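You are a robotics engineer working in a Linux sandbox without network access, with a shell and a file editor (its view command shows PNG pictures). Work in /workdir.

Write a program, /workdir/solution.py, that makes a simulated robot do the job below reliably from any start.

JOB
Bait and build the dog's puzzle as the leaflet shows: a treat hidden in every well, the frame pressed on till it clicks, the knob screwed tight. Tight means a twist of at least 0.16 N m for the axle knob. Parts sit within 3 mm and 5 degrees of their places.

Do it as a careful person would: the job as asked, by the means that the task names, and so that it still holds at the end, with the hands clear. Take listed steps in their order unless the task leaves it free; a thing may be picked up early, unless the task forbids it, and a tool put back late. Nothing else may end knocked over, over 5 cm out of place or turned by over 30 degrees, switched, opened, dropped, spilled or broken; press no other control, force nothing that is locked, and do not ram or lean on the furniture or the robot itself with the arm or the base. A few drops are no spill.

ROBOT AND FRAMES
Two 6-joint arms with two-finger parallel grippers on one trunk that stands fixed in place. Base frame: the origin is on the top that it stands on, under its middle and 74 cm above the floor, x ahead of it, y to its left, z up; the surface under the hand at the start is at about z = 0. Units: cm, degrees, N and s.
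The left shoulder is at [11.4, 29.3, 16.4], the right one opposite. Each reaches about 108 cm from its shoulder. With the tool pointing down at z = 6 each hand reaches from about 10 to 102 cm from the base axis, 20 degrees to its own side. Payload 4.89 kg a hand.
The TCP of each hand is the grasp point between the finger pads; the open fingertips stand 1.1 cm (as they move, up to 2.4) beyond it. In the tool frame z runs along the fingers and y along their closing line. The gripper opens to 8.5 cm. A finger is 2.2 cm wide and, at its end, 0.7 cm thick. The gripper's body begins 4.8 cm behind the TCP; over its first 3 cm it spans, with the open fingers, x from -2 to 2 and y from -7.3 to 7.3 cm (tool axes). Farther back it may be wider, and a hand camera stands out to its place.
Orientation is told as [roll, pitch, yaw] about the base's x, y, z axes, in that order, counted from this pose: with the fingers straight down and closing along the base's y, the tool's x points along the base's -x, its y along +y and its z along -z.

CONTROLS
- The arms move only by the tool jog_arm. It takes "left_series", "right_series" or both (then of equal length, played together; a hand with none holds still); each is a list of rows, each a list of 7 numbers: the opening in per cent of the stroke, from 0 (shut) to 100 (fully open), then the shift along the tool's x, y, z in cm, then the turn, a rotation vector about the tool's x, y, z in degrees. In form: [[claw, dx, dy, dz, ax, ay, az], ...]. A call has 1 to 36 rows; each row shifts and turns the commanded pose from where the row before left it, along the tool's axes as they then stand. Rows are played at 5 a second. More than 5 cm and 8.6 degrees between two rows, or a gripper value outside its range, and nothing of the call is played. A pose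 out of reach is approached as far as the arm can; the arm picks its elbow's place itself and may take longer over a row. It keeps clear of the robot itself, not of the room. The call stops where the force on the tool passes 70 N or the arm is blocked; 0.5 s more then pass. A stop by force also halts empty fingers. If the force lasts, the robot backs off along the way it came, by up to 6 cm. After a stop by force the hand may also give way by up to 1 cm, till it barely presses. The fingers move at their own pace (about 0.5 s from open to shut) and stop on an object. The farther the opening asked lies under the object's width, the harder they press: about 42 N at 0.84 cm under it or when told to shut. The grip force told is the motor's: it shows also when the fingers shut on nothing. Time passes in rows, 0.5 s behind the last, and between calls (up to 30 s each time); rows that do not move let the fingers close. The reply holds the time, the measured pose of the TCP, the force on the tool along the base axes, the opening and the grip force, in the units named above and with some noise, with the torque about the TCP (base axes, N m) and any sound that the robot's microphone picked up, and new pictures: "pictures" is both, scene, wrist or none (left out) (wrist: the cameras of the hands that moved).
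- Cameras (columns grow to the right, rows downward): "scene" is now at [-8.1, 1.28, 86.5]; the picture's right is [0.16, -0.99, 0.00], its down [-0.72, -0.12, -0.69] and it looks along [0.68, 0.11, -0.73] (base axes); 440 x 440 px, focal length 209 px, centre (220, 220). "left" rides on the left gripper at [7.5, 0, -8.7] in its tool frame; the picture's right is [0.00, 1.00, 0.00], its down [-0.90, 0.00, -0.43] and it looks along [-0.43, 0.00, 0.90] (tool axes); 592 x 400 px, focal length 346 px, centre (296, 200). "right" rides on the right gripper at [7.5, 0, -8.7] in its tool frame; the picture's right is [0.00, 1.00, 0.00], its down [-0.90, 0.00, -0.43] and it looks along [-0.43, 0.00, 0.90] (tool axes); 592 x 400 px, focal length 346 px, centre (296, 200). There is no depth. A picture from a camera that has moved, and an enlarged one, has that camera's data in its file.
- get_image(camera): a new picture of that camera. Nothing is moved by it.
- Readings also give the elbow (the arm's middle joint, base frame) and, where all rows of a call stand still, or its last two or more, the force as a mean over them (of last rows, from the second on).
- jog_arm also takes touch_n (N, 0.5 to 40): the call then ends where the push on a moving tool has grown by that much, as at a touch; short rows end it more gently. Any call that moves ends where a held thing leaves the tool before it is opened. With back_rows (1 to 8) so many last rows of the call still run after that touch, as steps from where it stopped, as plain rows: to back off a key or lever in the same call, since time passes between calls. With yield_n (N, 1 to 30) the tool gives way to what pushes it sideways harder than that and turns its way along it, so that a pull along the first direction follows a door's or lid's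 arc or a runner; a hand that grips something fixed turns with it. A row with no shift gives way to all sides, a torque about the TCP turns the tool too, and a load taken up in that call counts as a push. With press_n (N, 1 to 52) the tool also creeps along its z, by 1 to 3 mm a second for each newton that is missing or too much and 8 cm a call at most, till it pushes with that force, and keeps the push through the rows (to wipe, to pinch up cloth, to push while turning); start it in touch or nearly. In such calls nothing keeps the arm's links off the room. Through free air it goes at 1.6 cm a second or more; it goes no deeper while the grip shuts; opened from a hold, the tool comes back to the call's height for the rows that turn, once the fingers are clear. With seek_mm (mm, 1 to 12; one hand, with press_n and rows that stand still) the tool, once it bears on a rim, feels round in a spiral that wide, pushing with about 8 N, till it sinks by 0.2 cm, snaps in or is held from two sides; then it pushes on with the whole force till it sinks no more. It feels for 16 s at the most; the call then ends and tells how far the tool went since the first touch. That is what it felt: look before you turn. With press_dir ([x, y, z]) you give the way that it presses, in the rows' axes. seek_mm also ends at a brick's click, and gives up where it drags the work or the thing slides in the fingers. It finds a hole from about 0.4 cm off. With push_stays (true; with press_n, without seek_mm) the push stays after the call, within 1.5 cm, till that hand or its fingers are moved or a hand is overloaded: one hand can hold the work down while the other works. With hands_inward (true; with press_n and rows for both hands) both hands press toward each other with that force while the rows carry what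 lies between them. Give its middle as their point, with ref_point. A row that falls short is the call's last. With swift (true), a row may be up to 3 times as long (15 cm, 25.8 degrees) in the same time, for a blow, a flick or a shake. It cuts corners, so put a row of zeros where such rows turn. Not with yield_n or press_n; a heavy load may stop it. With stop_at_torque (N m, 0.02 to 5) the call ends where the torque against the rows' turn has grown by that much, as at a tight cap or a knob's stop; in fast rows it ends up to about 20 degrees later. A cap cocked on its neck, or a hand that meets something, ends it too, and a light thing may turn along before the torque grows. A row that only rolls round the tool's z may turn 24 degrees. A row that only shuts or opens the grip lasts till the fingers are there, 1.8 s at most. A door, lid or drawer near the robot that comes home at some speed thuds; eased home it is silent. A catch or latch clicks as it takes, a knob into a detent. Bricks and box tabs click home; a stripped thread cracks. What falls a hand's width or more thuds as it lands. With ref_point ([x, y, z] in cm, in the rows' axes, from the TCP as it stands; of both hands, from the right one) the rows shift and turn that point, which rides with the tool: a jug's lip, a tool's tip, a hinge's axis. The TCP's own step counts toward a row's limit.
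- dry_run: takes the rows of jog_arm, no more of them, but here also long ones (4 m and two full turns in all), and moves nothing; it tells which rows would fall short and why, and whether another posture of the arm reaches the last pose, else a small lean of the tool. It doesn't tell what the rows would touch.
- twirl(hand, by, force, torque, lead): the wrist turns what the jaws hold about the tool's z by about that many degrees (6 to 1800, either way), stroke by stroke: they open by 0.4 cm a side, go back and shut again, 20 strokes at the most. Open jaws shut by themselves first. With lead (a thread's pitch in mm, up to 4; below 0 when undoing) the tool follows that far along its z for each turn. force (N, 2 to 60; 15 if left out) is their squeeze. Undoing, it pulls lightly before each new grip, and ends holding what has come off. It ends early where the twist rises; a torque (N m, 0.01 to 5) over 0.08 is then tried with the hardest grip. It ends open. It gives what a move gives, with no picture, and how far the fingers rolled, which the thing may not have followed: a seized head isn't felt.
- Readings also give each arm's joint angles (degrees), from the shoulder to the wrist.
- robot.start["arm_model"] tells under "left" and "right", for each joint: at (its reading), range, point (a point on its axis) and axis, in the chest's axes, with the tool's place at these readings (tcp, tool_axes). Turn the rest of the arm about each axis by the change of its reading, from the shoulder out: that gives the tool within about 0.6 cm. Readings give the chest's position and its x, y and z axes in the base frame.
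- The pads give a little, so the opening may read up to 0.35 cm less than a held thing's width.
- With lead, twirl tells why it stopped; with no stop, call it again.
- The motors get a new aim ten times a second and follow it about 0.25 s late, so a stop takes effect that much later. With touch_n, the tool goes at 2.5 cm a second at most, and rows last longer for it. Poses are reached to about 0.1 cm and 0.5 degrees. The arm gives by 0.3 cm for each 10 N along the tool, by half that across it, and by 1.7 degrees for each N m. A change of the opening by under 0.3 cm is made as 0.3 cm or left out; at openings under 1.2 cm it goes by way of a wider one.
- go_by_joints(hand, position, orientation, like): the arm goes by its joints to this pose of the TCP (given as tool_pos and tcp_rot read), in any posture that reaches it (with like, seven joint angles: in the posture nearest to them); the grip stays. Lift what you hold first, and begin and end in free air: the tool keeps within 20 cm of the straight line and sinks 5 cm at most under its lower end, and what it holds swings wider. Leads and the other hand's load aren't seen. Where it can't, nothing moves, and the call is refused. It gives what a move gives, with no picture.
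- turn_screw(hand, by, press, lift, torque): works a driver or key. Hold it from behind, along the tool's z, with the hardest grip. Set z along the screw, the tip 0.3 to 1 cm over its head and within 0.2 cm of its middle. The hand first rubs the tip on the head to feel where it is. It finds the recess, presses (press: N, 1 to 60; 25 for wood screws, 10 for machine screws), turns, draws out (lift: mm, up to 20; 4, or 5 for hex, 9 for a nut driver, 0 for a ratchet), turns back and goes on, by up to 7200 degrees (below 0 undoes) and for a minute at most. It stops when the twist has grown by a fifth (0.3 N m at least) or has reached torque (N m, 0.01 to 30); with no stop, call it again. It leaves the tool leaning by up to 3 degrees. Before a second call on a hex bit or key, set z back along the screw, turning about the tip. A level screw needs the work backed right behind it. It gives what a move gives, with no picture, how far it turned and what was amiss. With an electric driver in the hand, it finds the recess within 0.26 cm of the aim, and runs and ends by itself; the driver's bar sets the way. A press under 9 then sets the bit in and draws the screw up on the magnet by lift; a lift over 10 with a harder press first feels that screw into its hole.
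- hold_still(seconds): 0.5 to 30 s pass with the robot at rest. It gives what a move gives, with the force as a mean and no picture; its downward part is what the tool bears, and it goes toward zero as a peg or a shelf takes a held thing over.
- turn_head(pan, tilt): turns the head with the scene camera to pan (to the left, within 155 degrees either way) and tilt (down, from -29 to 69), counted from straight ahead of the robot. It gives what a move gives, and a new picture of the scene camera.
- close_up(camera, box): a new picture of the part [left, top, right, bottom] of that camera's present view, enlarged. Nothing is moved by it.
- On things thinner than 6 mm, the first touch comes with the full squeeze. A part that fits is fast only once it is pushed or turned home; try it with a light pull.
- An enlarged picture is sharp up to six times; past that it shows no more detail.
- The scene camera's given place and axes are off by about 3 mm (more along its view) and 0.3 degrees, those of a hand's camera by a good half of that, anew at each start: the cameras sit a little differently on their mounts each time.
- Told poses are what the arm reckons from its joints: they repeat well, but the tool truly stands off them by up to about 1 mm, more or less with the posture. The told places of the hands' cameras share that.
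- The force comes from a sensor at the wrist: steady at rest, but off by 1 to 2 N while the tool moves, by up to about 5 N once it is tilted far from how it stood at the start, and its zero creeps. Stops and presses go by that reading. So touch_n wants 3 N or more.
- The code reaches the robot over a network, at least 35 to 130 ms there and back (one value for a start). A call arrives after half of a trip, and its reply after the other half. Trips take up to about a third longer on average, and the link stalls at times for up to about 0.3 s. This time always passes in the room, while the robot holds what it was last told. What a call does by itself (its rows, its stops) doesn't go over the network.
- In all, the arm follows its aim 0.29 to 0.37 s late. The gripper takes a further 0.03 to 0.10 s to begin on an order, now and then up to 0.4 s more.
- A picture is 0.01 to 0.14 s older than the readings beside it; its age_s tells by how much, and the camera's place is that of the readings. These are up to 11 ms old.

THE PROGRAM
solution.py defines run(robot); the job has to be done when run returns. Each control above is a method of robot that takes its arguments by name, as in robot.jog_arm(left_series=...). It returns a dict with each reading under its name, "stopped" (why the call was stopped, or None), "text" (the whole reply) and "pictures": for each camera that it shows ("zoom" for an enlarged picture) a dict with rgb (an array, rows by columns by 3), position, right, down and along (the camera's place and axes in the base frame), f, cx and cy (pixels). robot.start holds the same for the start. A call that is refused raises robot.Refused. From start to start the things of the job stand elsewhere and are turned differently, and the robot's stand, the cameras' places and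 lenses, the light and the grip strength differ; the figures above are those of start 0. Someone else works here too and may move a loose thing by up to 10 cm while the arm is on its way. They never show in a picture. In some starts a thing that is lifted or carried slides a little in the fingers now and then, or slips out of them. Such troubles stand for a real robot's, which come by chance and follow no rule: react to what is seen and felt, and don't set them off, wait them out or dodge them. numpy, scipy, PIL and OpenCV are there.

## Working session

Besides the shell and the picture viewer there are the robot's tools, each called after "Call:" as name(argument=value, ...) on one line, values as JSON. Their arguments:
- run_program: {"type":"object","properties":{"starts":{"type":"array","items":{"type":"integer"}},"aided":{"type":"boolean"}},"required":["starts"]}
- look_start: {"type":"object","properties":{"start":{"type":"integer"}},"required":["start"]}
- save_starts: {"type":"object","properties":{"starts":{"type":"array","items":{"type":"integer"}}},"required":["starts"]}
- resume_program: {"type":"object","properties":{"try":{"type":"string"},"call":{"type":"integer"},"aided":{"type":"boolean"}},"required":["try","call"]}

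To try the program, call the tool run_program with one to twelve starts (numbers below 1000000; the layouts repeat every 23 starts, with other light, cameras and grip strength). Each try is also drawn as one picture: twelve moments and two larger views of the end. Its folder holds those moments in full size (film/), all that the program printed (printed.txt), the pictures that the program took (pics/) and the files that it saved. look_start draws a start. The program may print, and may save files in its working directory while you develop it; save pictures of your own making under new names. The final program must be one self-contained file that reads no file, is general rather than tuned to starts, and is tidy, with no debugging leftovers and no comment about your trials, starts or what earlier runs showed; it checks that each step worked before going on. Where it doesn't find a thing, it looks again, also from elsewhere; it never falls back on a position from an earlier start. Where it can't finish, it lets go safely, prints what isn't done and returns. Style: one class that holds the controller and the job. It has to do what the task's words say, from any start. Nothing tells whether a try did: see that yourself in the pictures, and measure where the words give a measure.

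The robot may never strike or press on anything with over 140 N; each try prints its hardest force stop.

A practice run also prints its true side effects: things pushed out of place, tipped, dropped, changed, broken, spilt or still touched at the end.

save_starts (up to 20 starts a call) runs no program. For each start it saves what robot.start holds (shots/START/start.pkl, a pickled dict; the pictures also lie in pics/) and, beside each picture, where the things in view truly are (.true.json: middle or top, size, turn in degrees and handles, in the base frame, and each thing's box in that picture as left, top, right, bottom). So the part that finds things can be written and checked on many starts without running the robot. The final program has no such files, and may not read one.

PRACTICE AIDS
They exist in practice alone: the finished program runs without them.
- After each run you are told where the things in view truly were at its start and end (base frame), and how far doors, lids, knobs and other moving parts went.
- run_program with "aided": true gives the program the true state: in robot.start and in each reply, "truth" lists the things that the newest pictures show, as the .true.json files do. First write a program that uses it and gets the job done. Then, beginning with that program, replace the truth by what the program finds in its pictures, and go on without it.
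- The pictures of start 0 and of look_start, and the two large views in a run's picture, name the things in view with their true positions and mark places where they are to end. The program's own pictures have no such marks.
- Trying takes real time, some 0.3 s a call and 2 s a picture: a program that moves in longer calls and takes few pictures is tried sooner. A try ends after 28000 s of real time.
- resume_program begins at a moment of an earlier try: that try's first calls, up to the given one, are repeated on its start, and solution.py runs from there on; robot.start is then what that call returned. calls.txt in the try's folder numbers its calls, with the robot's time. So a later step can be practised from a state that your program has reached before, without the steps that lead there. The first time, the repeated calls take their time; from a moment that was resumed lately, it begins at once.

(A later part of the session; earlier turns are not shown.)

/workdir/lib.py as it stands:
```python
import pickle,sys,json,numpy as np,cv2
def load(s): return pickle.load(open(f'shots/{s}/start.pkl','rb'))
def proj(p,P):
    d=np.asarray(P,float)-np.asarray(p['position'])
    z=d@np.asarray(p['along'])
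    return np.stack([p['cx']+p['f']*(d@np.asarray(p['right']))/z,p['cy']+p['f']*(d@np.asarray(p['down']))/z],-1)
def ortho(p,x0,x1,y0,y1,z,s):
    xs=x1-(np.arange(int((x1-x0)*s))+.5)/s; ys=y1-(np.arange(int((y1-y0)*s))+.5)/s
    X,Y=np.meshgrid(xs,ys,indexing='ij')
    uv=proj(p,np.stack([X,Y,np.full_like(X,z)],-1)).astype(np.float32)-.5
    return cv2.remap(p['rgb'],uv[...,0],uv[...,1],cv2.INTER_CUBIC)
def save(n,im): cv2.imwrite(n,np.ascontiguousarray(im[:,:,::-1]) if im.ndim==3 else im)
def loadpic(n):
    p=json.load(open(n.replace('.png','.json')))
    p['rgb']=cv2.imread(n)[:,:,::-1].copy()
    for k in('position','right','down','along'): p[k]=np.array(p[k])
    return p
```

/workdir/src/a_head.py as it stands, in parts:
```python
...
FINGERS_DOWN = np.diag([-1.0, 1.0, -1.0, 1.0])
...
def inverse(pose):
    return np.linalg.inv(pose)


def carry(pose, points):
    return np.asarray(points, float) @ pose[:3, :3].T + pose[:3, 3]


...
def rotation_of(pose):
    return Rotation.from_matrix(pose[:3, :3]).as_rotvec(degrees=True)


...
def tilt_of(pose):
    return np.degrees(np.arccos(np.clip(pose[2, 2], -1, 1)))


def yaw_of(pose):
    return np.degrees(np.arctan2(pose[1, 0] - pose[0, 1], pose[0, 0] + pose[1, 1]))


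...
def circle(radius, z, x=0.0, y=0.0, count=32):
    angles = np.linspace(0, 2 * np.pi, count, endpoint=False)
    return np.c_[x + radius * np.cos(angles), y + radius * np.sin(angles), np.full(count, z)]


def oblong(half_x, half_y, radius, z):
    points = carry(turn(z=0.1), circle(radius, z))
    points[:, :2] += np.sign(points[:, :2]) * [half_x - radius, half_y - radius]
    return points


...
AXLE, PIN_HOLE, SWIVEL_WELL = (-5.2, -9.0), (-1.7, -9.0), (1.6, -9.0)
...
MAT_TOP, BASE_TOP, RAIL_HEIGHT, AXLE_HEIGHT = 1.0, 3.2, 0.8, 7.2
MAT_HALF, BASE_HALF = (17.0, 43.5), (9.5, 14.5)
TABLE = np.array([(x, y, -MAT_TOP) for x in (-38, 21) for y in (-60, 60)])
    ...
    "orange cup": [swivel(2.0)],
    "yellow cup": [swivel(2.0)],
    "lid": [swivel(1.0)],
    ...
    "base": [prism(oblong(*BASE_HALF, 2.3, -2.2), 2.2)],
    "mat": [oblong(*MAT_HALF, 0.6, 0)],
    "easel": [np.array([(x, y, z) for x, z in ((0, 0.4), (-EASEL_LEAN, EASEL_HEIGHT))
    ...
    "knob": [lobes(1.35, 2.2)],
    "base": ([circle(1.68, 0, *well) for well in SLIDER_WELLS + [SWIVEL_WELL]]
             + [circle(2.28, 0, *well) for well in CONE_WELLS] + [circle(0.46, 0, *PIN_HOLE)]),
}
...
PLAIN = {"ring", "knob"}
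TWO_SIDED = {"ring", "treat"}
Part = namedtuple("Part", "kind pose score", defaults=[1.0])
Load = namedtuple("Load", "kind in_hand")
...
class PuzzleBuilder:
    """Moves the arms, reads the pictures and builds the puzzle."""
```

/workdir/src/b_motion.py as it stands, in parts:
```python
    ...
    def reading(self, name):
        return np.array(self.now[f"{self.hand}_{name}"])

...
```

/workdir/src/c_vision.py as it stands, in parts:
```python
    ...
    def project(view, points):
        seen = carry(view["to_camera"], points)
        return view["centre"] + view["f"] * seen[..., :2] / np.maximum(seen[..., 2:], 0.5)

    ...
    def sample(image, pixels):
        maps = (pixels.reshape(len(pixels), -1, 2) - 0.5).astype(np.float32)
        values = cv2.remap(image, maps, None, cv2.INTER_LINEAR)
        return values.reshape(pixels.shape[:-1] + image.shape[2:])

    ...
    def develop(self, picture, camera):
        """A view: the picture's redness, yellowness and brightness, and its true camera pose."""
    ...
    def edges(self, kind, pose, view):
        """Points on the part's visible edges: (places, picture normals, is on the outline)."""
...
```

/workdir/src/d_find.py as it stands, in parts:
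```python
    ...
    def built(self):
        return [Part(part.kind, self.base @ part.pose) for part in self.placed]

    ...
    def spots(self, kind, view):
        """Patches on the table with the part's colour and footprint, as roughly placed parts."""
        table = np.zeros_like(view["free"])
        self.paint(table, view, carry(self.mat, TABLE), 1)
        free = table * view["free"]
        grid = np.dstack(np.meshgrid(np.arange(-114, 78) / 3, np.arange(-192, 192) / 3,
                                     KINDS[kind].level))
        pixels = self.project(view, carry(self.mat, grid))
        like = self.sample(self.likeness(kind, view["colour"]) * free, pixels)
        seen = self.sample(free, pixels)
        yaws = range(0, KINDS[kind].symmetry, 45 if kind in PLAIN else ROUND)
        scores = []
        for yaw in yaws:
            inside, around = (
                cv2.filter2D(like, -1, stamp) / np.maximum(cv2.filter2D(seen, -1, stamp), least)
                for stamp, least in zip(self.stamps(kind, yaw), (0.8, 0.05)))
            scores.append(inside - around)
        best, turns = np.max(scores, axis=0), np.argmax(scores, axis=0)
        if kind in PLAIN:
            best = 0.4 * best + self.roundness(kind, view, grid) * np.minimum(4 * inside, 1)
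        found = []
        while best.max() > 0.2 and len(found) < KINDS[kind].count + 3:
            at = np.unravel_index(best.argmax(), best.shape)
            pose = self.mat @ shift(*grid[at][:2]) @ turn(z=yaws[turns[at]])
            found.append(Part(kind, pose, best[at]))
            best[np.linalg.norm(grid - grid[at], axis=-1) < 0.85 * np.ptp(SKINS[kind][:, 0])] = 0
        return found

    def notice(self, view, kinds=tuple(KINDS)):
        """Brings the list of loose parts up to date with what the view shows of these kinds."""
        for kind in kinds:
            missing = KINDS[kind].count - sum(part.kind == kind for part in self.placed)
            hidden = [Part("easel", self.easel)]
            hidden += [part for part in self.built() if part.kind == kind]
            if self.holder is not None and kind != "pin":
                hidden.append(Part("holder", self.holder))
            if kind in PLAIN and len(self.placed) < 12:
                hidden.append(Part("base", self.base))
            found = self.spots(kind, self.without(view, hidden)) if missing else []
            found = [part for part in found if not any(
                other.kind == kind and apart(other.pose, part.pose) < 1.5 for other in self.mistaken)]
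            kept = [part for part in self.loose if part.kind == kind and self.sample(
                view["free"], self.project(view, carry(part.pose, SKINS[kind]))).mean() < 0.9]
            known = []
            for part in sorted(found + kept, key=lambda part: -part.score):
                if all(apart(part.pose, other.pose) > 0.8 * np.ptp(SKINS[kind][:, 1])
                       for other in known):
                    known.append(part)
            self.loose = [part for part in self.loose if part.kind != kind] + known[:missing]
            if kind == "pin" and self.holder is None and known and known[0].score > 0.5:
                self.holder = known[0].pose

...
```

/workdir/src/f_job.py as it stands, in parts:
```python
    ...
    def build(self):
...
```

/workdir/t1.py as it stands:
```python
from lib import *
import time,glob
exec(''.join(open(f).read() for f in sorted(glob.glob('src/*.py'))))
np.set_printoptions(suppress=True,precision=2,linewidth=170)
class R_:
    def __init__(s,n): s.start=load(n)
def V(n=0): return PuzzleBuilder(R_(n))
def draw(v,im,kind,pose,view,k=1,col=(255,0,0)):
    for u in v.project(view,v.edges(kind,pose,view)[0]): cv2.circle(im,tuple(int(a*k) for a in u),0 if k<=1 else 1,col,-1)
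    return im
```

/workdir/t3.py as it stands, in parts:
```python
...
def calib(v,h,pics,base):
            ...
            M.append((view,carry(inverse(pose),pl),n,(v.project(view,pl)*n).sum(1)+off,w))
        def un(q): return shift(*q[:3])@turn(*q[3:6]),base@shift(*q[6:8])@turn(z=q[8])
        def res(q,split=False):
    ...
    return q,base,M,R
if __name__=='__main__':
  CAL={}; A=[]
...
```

View /workdir/pics/z1.png

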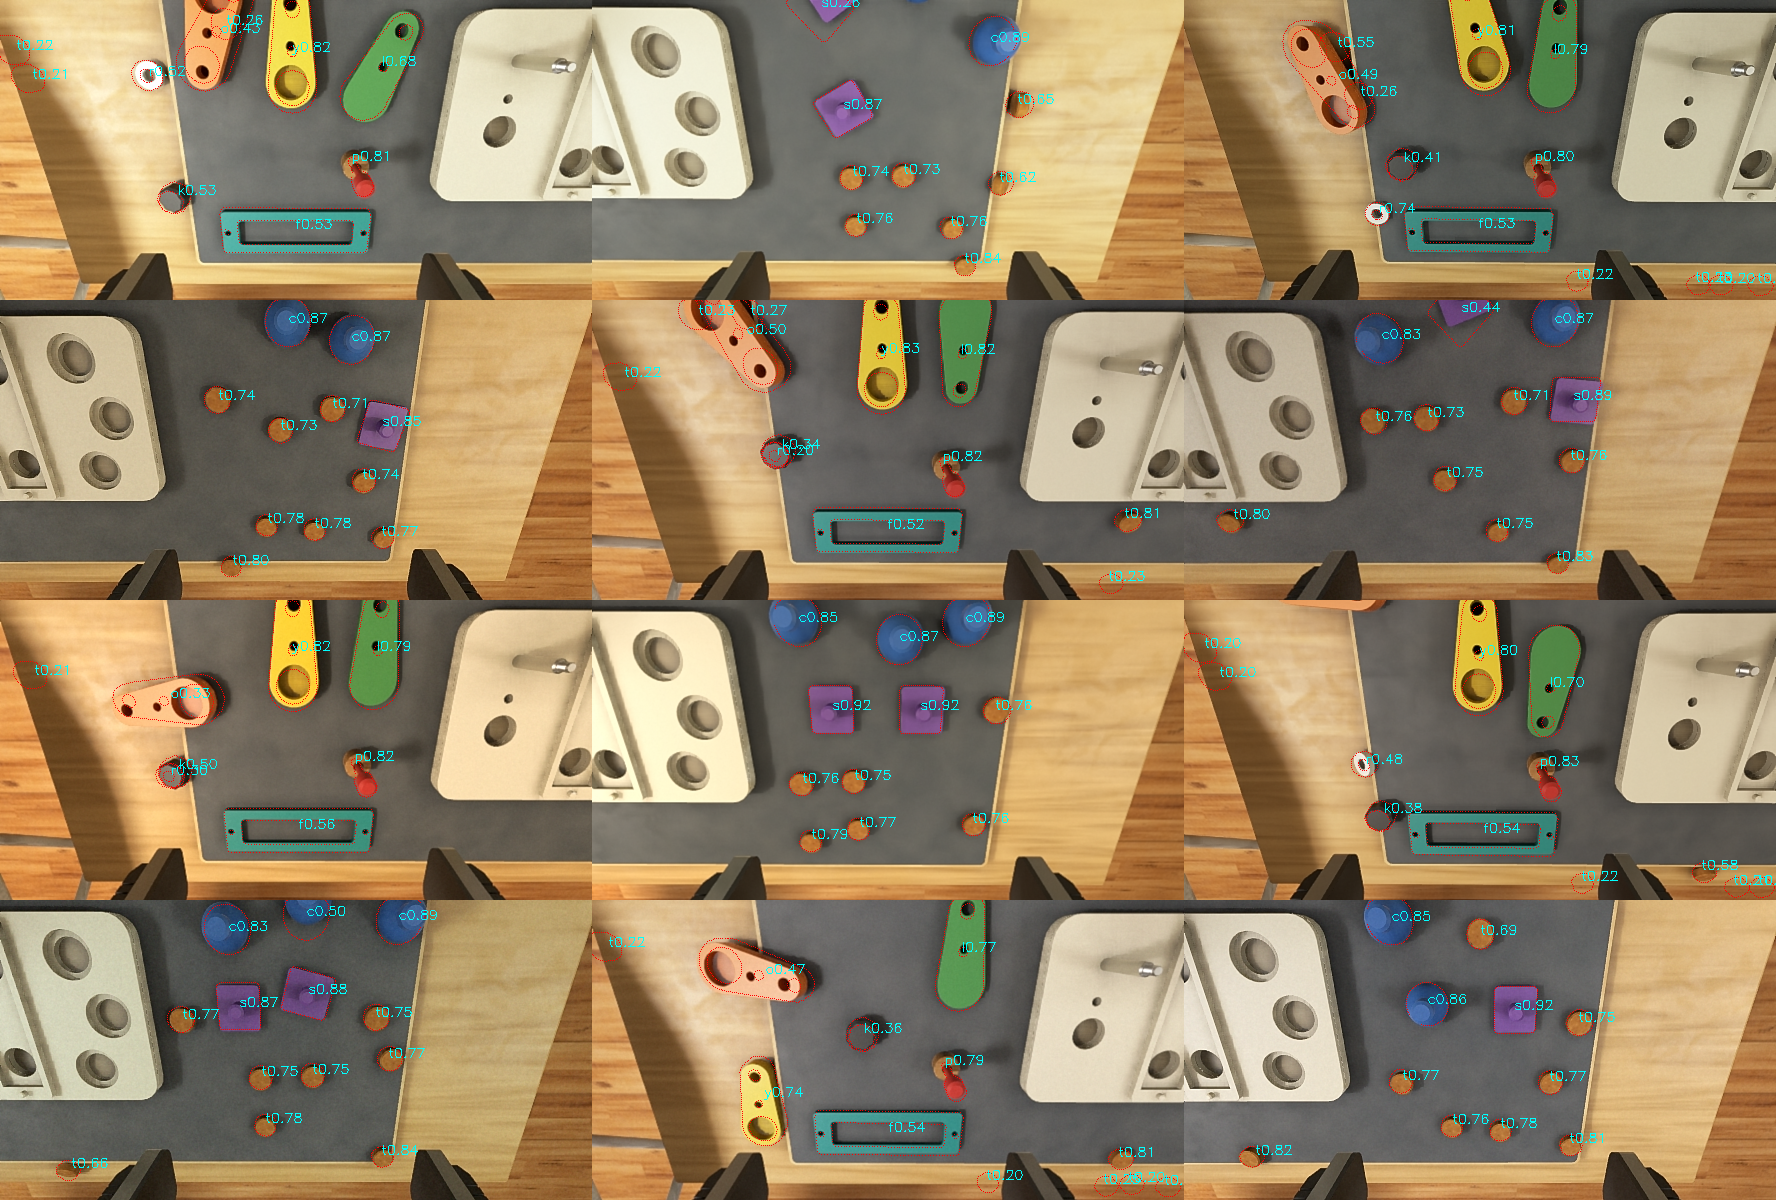

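```bash
cd /workdir && sed -i 's/base@shift(\*q\[6:8\])@turn(z=q\[8\])/base@shift(*q[6:8])/; s/v=V();/v=V(s);/' t3.py && python3 t3.py | tail -12 && cat > t8.py <<'E'
from t1 import *
CAL=pickle.load(open('cal.pkl','rb'))
def prof(v,view,A,B,side,n=400):
    P=np.linspace(A,B,n); c=np.mean([v.sample(view['colour'],v.project(view,carry(v.base,P+k*np.array(side)))) for k in np.linspace(-1,1,9)],0)
    f=v.sample(view['free'],v.project(view,carry(v.base,P)))
    if f.min()<.5: return None
    g=np.linalg.norm(c[6:]-c[:-6],axis=1); from scipy.signal import find_peaks
    pk,_=find_peaks(cv2.GaussianBlur(g,(0,0),2)[:,0],height=g.max()*.25,distance=10); ax=np.argmax(abs(np.array(B)-A))
    return P[3:-3][pk][:,ax].round(2).tolist()
for s in (1,3,14,19,21):
    D=pickle.load(open(f'runs/009_start{s}/data.pkl','rb')); v=V(s); out={}
    for h,t,ps in D['parts']:
        v.mount[h],v.grey[h],v.base=CAL[s,h]; p=ps[0]; v.now=p['read']; view=v.develop(p,h); c=carry(inverse(v.base),view['pose'][:3,3]); x=np.clip(c[0]+4,-10,16); y=np.clip(c[1],-38,38)
        for n,A,B,sd in(('L',(x,42,-2.2),(x,45,-2.2),(1,0,0)),('R',(x,-42,-2.2),(x,-45,-2.2),(1,0,0)),('F',(18,y,-2.2),(21,y,-2.2),(0,1,0)),('N',(-13,y,-2.2),(-16,y,-2.2),(0,1,0))):
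            r=prof(v,view,A,B,sd)
            if r and len(r)<4 and len(out.setdefault(n,[]))<3: out[n].append(r)
    print(s,out)
E
python3 t8.py
```

```text
x [(np.int64(545), array([0.  , 0.01, 0.02]))]
y [(np.int64(298), array([-0.01,  0.  ,  0.01]))]
c [(np.int64(151), array([-0.  ,  0.01,  0.02]))]
sw [(np.int64(630), array([0.03, 0.06, 0.08]))]
cw [(np.int64(2553), array([-0.  ,  0.01,  0.04]))]
(-5.0, 0.0) [-0.01, -0.014, 0.061]
(5.0, 0.0) [0.015, -0.008, 0.058]
(5.8, 8.2) [0.019, 0.016, 0.022]
(0.0, 10.8) [-0.004, 0.025, 0.019]
(-5.8, 8.2) [-0.025, 0.014, 0.016]
(1.6, -9.0) [0.017, -0.032, 0.054]
(-1.7, -9.0) [0.006, -0.009, 0.058]
1 {'R': [[-42.6, -42.98], [-42.56, -42.9], [-42.61, -43.04]], 'L': [[42.56], [42.57, 42.99], [42.58, 42.99]], 'F': [[19.51, 19.67, 19.79], [19.65], [19.68]]}
3 {'R': [[-42.55, -43.02], [-42.53, -42.87], [-42.56, -42.98]], 'F': [[19.56, 19.86]], 'L': [[42.58]], 'N': [[-14.31, -15.59, -15.83]]}
14 {'R': [[-42.59, -43.02], [-42.5, -42.86], [-42.51, -42.87]], 'F': [[18.44, 19.5, 19.82], [19.53, 19.86]], 'L': [[42.51], [42.59, 43.02], [42.52]]}
19 {'R': [[-42.55, -42.74, -43.17], [-42.58, -43.01], [-42.2, -42.5, -42.58]], 'F': [[18.09, 19.56, 19.81], [19.58, 19.97], [19.41, 19.55, 19.83]], 'N': [[-13.56, -14.0, -14.21], [-13.53, -13.98, -14.22]]}
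21 {'R': [[-42.55, -43.03], [-43.11, -43.38], [-42.53, -42.92]], 'F': [[19.58, 19.89], [18.14, 19.52, 19.86], [18.1, 18.21, 19.48]], 'L': [[42.64, 42.97]], 'N': [[-14.03, -14.51, -15.53], [-13.57, -14.09, -14.35]]}
```

```bash
cd /workdir && python3 - <<'E'
s=open('src/a_head.py').read()
s=s.replace("(17.0, 43.5)","(17.0, 43.0)").replace('"mat": [oblong(*MAT_HALF, 0.6, 0)]','"mat": [oblong(16.55, 42.55, 0.2, 0)]')
s=s.replace("circle(1.68, 0, *well)","circle(1.63, 0, *well)").replace("circle(2.28, 0, *well)","circle(2.26, 0, *well)").replace("circle(0.46, 0, *PIN_HOLE)","circle(0.42, 0, *PIN_HOLE)")
open('src/a_head.py','w').write(s)
s=open('src/d_find.py').read()
s=s.replace('''            if self.holder is not None and kind != "pin":
                hidden.append''','''            if kind in PLAIN or kind == "treat":
                hidden += [part for part in self.loose + self.built()
                           if part.kind in SWIVELS and part.score > 0.3]
            if self.holder is not None and kind != "pin":
                hidden.append''')
s=s.replace("while best.max() > 0.2 and",'while best.max() > (0.35 if kind == "treat" else 0.2) and')
open('src/d_find.py','w').write(s)
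s=open('src/a_head.py').read()
s=s.replace('TWO_SIDED =','SWIVELS = {"orange cup", "yellow cup", "lid"}\nTWO_SIDED =')
open('src/a_head.py','w').write(s)
E
cat > dbg.py <<'E'


# ======================= development wrapper
import pickle, time, traceback, base64, zlib
def _fmt(a):
    if isinstance(a, np.ndarray) and a.shape == (4, 4):
        u = a @ FINGERS_DOWN if a[2, 2] < -0.35 else a
        return '<%.2f %.2f %.2f y%.1f t%.1f>' % (*a[:3, 3], yaw_of(u), tilt_of(u))
    if isinstance(a, (float, np.floating)): return '%.2f' % a
    if isinstance(a, dict): return 'V%s' % a.get('n', '')
    if isinstance(a, (tuple, list, np.ndarray)): return '(' + ' '.join(_fmt(x) for x in a) + ')' if len(a) < 25 else '[%d]' % len(a)
    if callable(a) or hasattr(a, '__next__'): return '.'
    return str(a)
class _Robot:
    def __init__(s, r, log): s._r, s._log, s.n, s.start, s.Refused, s.replies = r, log, 0, r.start, r.Refused, {}
    def __getattr__(s, name):
        def f(**k):
            s.n += 1
            r = getattr(s._r, name)(**k)
            for p in r.get('pictures', {}).values(): p['n'] = s.n
            s.replies[s.n] = (name, {a: b for a, b in k.items() if 'series' not in a}, {a: b for a, b in r.items() if a != 'pictures'})
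            o = {a: b for a, b in k.items() if 'series' not in a}
            if name in ('jog_arm', 'twirl'):
                h = k.get('hand') or ('left' if 'left_series' in k else 'right')
                extra = [l for l in r['text'].split('\n') if l.strip() and not l.startswith(('left_', 'right_', 'chest', 'head pan', 'time_s'))]
                if o or r['stopped'] or extra:
                    s._log('* %s %s pos%s rot%s F%s T%s w%s g%s %s' % (name, o, *(r[h + q] for q in ('_tool_pos', '_tcp_rot', '_contact_force', '_wrist_torque', '_width', '_finger_force')), ' / '.join(extra)))
            return r
        return f
def run(robot):
    out = open('log.txt', 'w', buffering=1); depth = [0]; fits = []; states = {}; B = []
    def log(t): print('%4d %6.1f %s%s' % (R.n, B[0].now.get('time_s', 0) if B else 0, ' ' * depth[0], t), file=out)
    R = _Robot(robot, log)
    def state(b):
        d = {k: v for k, v in b.__dict__.items() if k not in ('robot', 'now', 'wide')}
        d['wide'] = {c: {k: v for k, v in w.items() if k not in ('colour', 'free')} for c, w in b.wide.items()}
        d['now'] = {k: v for k, v in b.now.items() if k.startswith(('left_', 'right_', 'time'))}
        return pickle.dumps({k: [tuple(p) for p in v] if k in ('loose', 'placed', 'mistaken') else tuple(v) if k == 'load' and v else v for k, v in d.items()})
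    class D(PuzzleBuilder):
        def develop(s, p, c):
            v = PuzzleBuilder.develop(s, p, c); v['n'] = p.get('n', 0); v['cam'] = c
            if B: states[v['n']] = state(s)
            return v
        def steps(s):
            for i, st in enumerate(PuzzleBuilder.steps(s)):
                if i >= FIRST and (ONLY is None or i in ONLY):
                    def go(*a, i=i, st=st):
                        log('=== STEP %d %s' % (i, st[0])); states['step%d' % i] = (R.n, state(s)); st[1](*a)
                    yield st[0], go, st[2]
    def wrap_(name):
        f = getattr(PuzzleBuilder, name)
        def g(s, *a, **k):
            quiet = name in ('fit', 'agreement') and getattr(g_, 'inside', 0)
            if quiet: return f(s, *a, **k)
            if name == 'best_fit': g_.inside = 1
            depth[0] += 1; t = time.process_time()
            try: r = f(s, *a, **k)
            finally:
                depth[0] -= 1
                if name == 'best_fit': g_.inside = 0
            t = time.process_time() - t
            if name in ('fit', 'best_fit'):
                fits.append((traceback.extract_stack()[-2].name, a[0], r if name == 'fit' else r[0], [{q: w for q, w in v.items() if q not in ('colour', 'free')} for v in a[2]]))
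                a = (a[0], a[1] if name == 'fit' else '', a[2])
            if name == 'agreement': a = a[:1]
            extra = ''
            if name == 'survey': extra = '; '.join('%s %.1f %.1f %.2f' % (p.kind[:3], *p.pose[:2, 3], p.score) for p in s.loose)
            if name == 'calibrate': extra = _fmt(s.mount[s.hand][:3, 3]) + _fmt(rotation_of(s.mount[s.hand])) + _fmt(s.base)
            if name in ('check_load', 'pick') and s.load: extra = 'in hand ' + _fmt(FINGERS_DOWN @ s.load.in_hand) + ' w%s g%s' % (s.reading('width'), s.reading('finger_force'))
            log('%s%s -> %s %s%s' % (name, _fmt(a), _fmt(r), extra, ' cpu%.1f' % t if t > 1.5 else ''))
            return r
        setattr(D, name, g)
    def g_(): pass
    for name in 'fit best_fit agreement find_base find_easel calibrate survey measure plan_grip free_place pick check_load lay_down insert sits slide_easel press_frame screw_knob'.split() + EXTRA:
        if hasattr(PuzzleBuilder, name): wrap_(name)
    try:
        if STATE:
            b = D.__new__(D); b.__dict__.update(pickle.loads(zlib.decompress(base64.b64decode(STATE)))); b.robot = R; b.now.update(robot.start); b.at_rest = False
            for k in ('loose', 'placed', 'mistaken'): setattr(b, k, [Part(*p) for p in getattr(b, k)])
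            D.prepare = lambda s: None
        else: b = D(R)
        B.append(b); b.build(); log('END')
    except Exception:
        log(traceback.format_exc()); print('EXC', traceback.format_exc()[-300:])
    pickle.dump(dict(fits=fits, states=states, replies=R.replies), open('dbg.pkl', 'wb'))
E
cat > mk.py <<'E'
"""mk.py [clean] | [only=1,2,3] [resume=RUNDIR:STEP]"""
import sys,glob,pickle,base64,zlib
src=''.join(open(f).read() for f in sorted(glob.glob('src/*.py')))
a=dict(x.split('=') if '=' in x else (x,1) for x in sys.argv[1:])
if 'clean' not in a:
    st,first=None,0
    if 'resume' in a:
        d,first=a['resume'].split(':'); n,b=pickle.load(open(f'runs/{d}/dbg.pkl','rb'))['states']['step'+first]; st=base64.b64encode(zlib.compress(b)).decode(); print('resume at call',n)
    src+=open('dbg.py').read()+f"STATE={st!r}\nFIRST={first}\nONLY={'['+a['only']+']' if 'only' in a else None}\nEXTRA=[]\n"
compile(src,'s','exec'); open('solution.py','w').write(src)
E
cat > ov.py <<'E'
"""ov.py RUN [from to] [callers]: overlay of fits"""
from t1 import *
def loadrun(d):
    D=pickle.load(open(f'runs/{d}/dbg.pkl','rb')); D['d']=d; return D
def pic(D,n):
    f=[g for g in glob.glob(f"runs/{D['d']}/pics/*.png") if int(g.split('/')[-1].split('_')[0])==n+D.get('off',0)]; p=loadpic(f[0]); return p
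def at(D,n):
    b=PuzzleBuilder.__new__(PuzzleBuilder); b.__dict__.update(pickle.loads(D['states'][n]))
    for k in('loose','placed','mistaken'): setattr(b,k,[Part(*p) for p in getattr(b,k)])
    if b.load: b.load=Load(*b.load)
    return b
def viewat(D,n,cam=None):
    b=at(D,n); return b.develop(pic(D,n),cam or b.hand)
def montage(ims,cols=5,name='pics/z1.png'):
    ims=ims+[ims[0]*0]*(-len(ims)%cols); save(name,np.vstack([np.hstack(ims[i:i+cols]) for i in range(0,len(ims),cols)]))
def tile(D,n,cam,kind,pose,label,W=370):
    b=at(D,n); p=pic(D,n); view=b.develop(p,cam); k=min(W/p['rgb'].shape[1],W/1.48/p['rgb'].shape[0])
    im=p['rgb'].copy(); e=cv2.morphologyEx(view['free'],cv2.MORPH_GRADIENT,np.ones((2,2)))>0; im[e]=(0,160,255)
    im=cv2.resize(im,None,fx=k,fy=k,interpolation=cv2.INTER_AREA)
    for u in b.project(view,b.edges(kind,pose,view)[0]): cv2.circle(im,tuple(int((a*k-.5)*16) for a in u),10,(255,0,255) if kind in('treat','orange cup','yellow cup','lid','base','ring') else (0,255,0),-1,cv2.LINE_AA,4)
    c=np.zeros((int(W/1.48)+1,W,3),np.uint8); c[:im.shape[0],:im.shape[1]]=im; cv2.putText(c,f'{n} {label}',(3,13),0,.45,(0,255,255)); return c
if __name__=='__main__':
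    ims=[]; lo,hi=map(int,sys.argv[2:4]); sel=sys.argv[4:]
    for d in sys.argv[1].split(','):
        D=loadrun(d)
        for who,kind,pose,views in D['fits']:
            if sel and not any(all(w in (who,kind) for w in q.split('+')) for q in sel): continue
            ims+=[(D,v['n'],v['cam'],kind,pose,d[-7:]+' '+who) for v in views if lo<=v['n']<=hi]
    ims=ims[:30]; W,cols=(592,min(3,len(ims))) if len(ims)<=9 else (370,5)
    montage([tile(*i,W=W) for i in ims],cols)
E
python3 mk.py only=0,3,6; head -20 runs/009_start1/calls.txt | cut -c1-150
```

```text
1 2.5 s jog_arm
2 5.7 s jog_arm
3 5.8 s get_image
4 5.8 s close_up
5 5.9 s close_up
6 5.9 s close_up
7 8.0 s turn_head
8 10.4 s jog_arm
9 11.3 s jog_arm
10 13.7 s jog_arm
11 14.7 s jog_arm
12 17.8 s jog_arm
13 18.8 s jog_arm
14 21.9 s jog_arm
15 22.9 s jog_arm
16 26.0 s jog_arm
17 27.0 s jog_arm
18 30.1 s jog_arm
19 31.1 s jog_arm
20 31.1 s close_up
```

Call:
run_program(starts=[2,8,21])

```text
start 2: the program ran to its end; ended at 168 s after 144 calls; force stops 0; side effects: none; picture: runs/010_start2/film.png
truly, at the start (base frame, cm): swivel cup middle [40.3, -42.1, 2.0], turned 81.0 degrees; swivel cup middle [43.8, -32.5, 2.0], turned 90.0 degrees; swivel lid middle [43.8, -24.5, 1.5], turned 90.0 degrees; spacer ring middle [55.7, -44.9, 1.4], turned -2.0 degrees; lock pin middle [55.5, -25.5, 5.1], turned 90.0 degrees; puzzle slider middle [49.5, 22.0, 2.4], turned 90.0 degrees; puzzle slider middle [42.4, 35.1, 2.4], turned 124.0 degrees; hiding cone middle [36.1, 11.5, 3.3], turned 135.0 degrees; hiding cone middle [37.5, 22.2, 3.3], turned 35.0 degrees; hiding cone middle [34.6, 37.4, 2.9], turned -94.0 degrees; round dog treat middle [57.8, 18.0, 1.6], turned 90.0 degrees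; round dog treat middle [57.8, 36.0, 1.6], turned 90.0 degrees; round dog treat middle [70.3, 41.9, 1.1], turned 15.0 degrees; round dog treat middle [64.4, 30.3, 1.6], turned 90.0 degrees; axle knob middle [65.4, -44.9, 2.1], turned -126.0 degrees; slider frame middle [64.5, -32.0, 1.5], turned 180.0 degrees
truly, at the end (base frame, cm): swivel cup middle [40.3, -42.1, 2.0], turned 81.0 degrees; swivel cup middle [43.8, -32.5, 2.0], turned 90.0 degrees; swivel lid middle [43.8, -24.5, 1.5], turned 90.0 degrees; spacer ring middle [55.7, -44.9, 1.4], turned -2.0 degrees; lock pin middle [55.5, -25.5, 5.1], turned 90.0 degrees; puzzle slider middle [44.9, -2.0, 4.6], turned 90.0 degrees; puzzle slider middle [42.4, 35.1, 2.4], turned 124.0 degrees; hiding cone middle [36.1, 11.5, 3.3], turned 135.0 degrees; hiding cone middle [37.5, 22.2, 3.3], turned 35.0 degrees; hiding cone middle [34.6, 37.4, 2.9], turned -94.0 degrees; round dog treat middle [55.8, 6.3, 2.4], turned 72.0 degrees; axle knob middle [65.4, -44.9, 2.1], turned -126.0 degrees; slider frame middle [64.5, -32.0, 1.5], turned 180.0 degrees; dog puzzle leaflet middle [19.6, 1.0, 13.3], turned 83.0 degrees

start 8: the program ran to its end; ended at 221 s after 179 calls; force stops 0; side effects: sniff treat broken; picture: runs/010_start8/film.png
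truly, at the start (base frame, cm): swivel cup middle [39.8, -35.9, 1.9], turned 156.0 degrees; swivel cup middle [38.9, -22.8, 2.0], turned 106.0 degrees; swivel lid middle [43.8, -14.5, 1.5], turned 90.0 degrees; spacer ring middle [48.1, -25.3, 1.4], turned 4.0 degrees; lock pin middle [55.5, -15.5, 5.1], turned 90.0 degrees; puzzle slider middle [43.1, 49.4, 2.4], turned -173.0 degrees; puzzle slider middle [50.8, 41.7, 2.4], turned 2.0 degrees; hiding cone middle [40.4, 31.2, 3.3], turned -176.0 degrees; hiding cone middle [33.9, 41.5, 2.8], turned 4.0 degrees; hiding cone middle [55.0, 49.1, 3.3], turned 179.0 degrees; round dog treat middle [67.2, 27.7, 1.6], turned 6.0 degrees; round dog treat middle [51.8, 33.1, 1.6], turned 70.0 degrees; round dog treat middle [34.1, 49.1, 0.6], turned -172.0 degrees; round dog treat middle [41.3, 39.6, 1.6], turned -2.0 degrees; round dog treat middle [53.0, 27.8, 1.6], turned 85.0 degrees; round dog treat middle [63.8, 34.3, 1.6], turned 90.0 degrees
truly, at the end (base frame, cm): swivel cup middle [39.8, -35.9, 1.9], turned 156.0 degrees; swivel cup middle [38.9, -22.8, 2.0], turned 106.0 degrees; swivel lid middle [43.8, -14.5, 1.5], turned 90.0 degrees; spacer ring middle [48.1, -25.3, 1.4], turned 4.0 degrees; lock pin middle [55.5, -15.5, 5.1], turned 90.0 degrees; puzzle slider middle [43.1, 49.4, 2.4], turned -173.0 degrees; puzzle slider middle [45.0, 8.0, 4.6], turned -90.0 degrees; hiding cone middle [40.4, 31.2, 3.3], turned -176.0 degrees; hiding cone middle [33.9, 41.5, 2.8], turned 4.0 degrees; hiding cone middle [55.0, 49.1, 3.3], turned 179.0 degrees; round dog treat middle [44.9, 8.0, 2.4], turned 26.0 degrees; round dog treat middle [51.8, 33.1, 1.6], turned 70.0 degrees; round dog treat middle [34.1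, 49.1, 0.6], turned -172.0 degrees; round dog treat middle [41.3, 39.6, 1.6], turned -2.0 degrees; round dog treat middle [55.7, 16.2, 2.4], turned 66.0 degrees; round dog treat middle [63.8, 34.3, 1.6], turned 90.0 degrees

start 21: the program ran to its end; ended at 203 s after 166 calls; force stops 0; side effects: sniff treat broken; sniff treat broken; picture: runs/010_start21/film.png
truly, at the start (base frame, cm): swivel cup middle [45.9, -35.6, 1.9], turned -11.0 degrees; swivel cup middle [60.8, -37.4, 1.0], turned 87.0 degrees; swivel lid middle [43.8, -14.5, 1.5], turned 90.0 degrees; spacer ring middle [36.8, -28.1, 1.4], turned -108.0 degrees; lock pin middle [55.5, -15.5, 5.1], turned 90.0 degrees; puzzle slider middle [34.3, 35.6, 2.0], turned 98.0 degrees; puzzle slider middle [49.5, 41.5, 2.4], turned 90.0 degrees; hiding cone middle [41.0, 29.0, 3.3], turned 90.0 degrees; hiding cone middle [49.0, 32.2, 3.3], turned 52.0 degrees; round dog treat middle [68.3, 8.1, 1.6], turned 82.0 degrees; round dog treat middle [42.2, 37.8, 1.6], turned 93.0 degrees; round dog treat middle [57.8, 46.0, 1.6], turned 90.0 degrees; round dog treat middle [57.9, 28.7, 1.6], turned 64.0 degrees; round dog treat middle [63.8, 34.3, 1.6], turned 90.0 degrees; round dog treat middle [64.4, 40.3, 1.6], turned 90.0 degrees; round dog treat middle [66.5, 49.2, 1.6], turned -85.0 degrees
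truly, at the end (base frame, cm): swivel cup middle [45.9, -35.6, 1.9], turned -11.0 degrees; swivel cup middle [60.8, -37.4, 1.0], turned 87.0 degrees; swivel lid middle [43.8, -14.5, 1.5], turned 90.0 degrees; spacer ring middle [36.8, -28.1, 1.4], turned -108.0 degrees; lock pin middle [55.5, -15.5, 5.1], turned 90.0 degrees; puzzle slider middle [44.8, 8.0, 4.6], turned 90.0 degrees; puzzle slider middle [49.5, 41.5, 2.4], turned 90.0 degrees; hiding cone middle [41.0, 29.0, 3.3], turned 90.0 degrees; hiding cone middle [49.0, 32.2, 3.3], turned 52.0 degrees; hiding cone middle [33.9, 49.2, 2.8], turned 138.0 degrees; round dog treat middle [42.2, 37.8, 1.6], turned 93.0 degrees; axle knob middle [51.9, -24.8, 2.1], turned 84.0 degrees; slider frame middle [64.5, -22.0, 1.5], turned 180.0 degrees; dog puzzle leaflet middle [22.6, 0.1, 13.3], turned 84.0 degrees; dog puzzle base middle [50.0, 8.0, 5.7], turned 90.0 degrees
```

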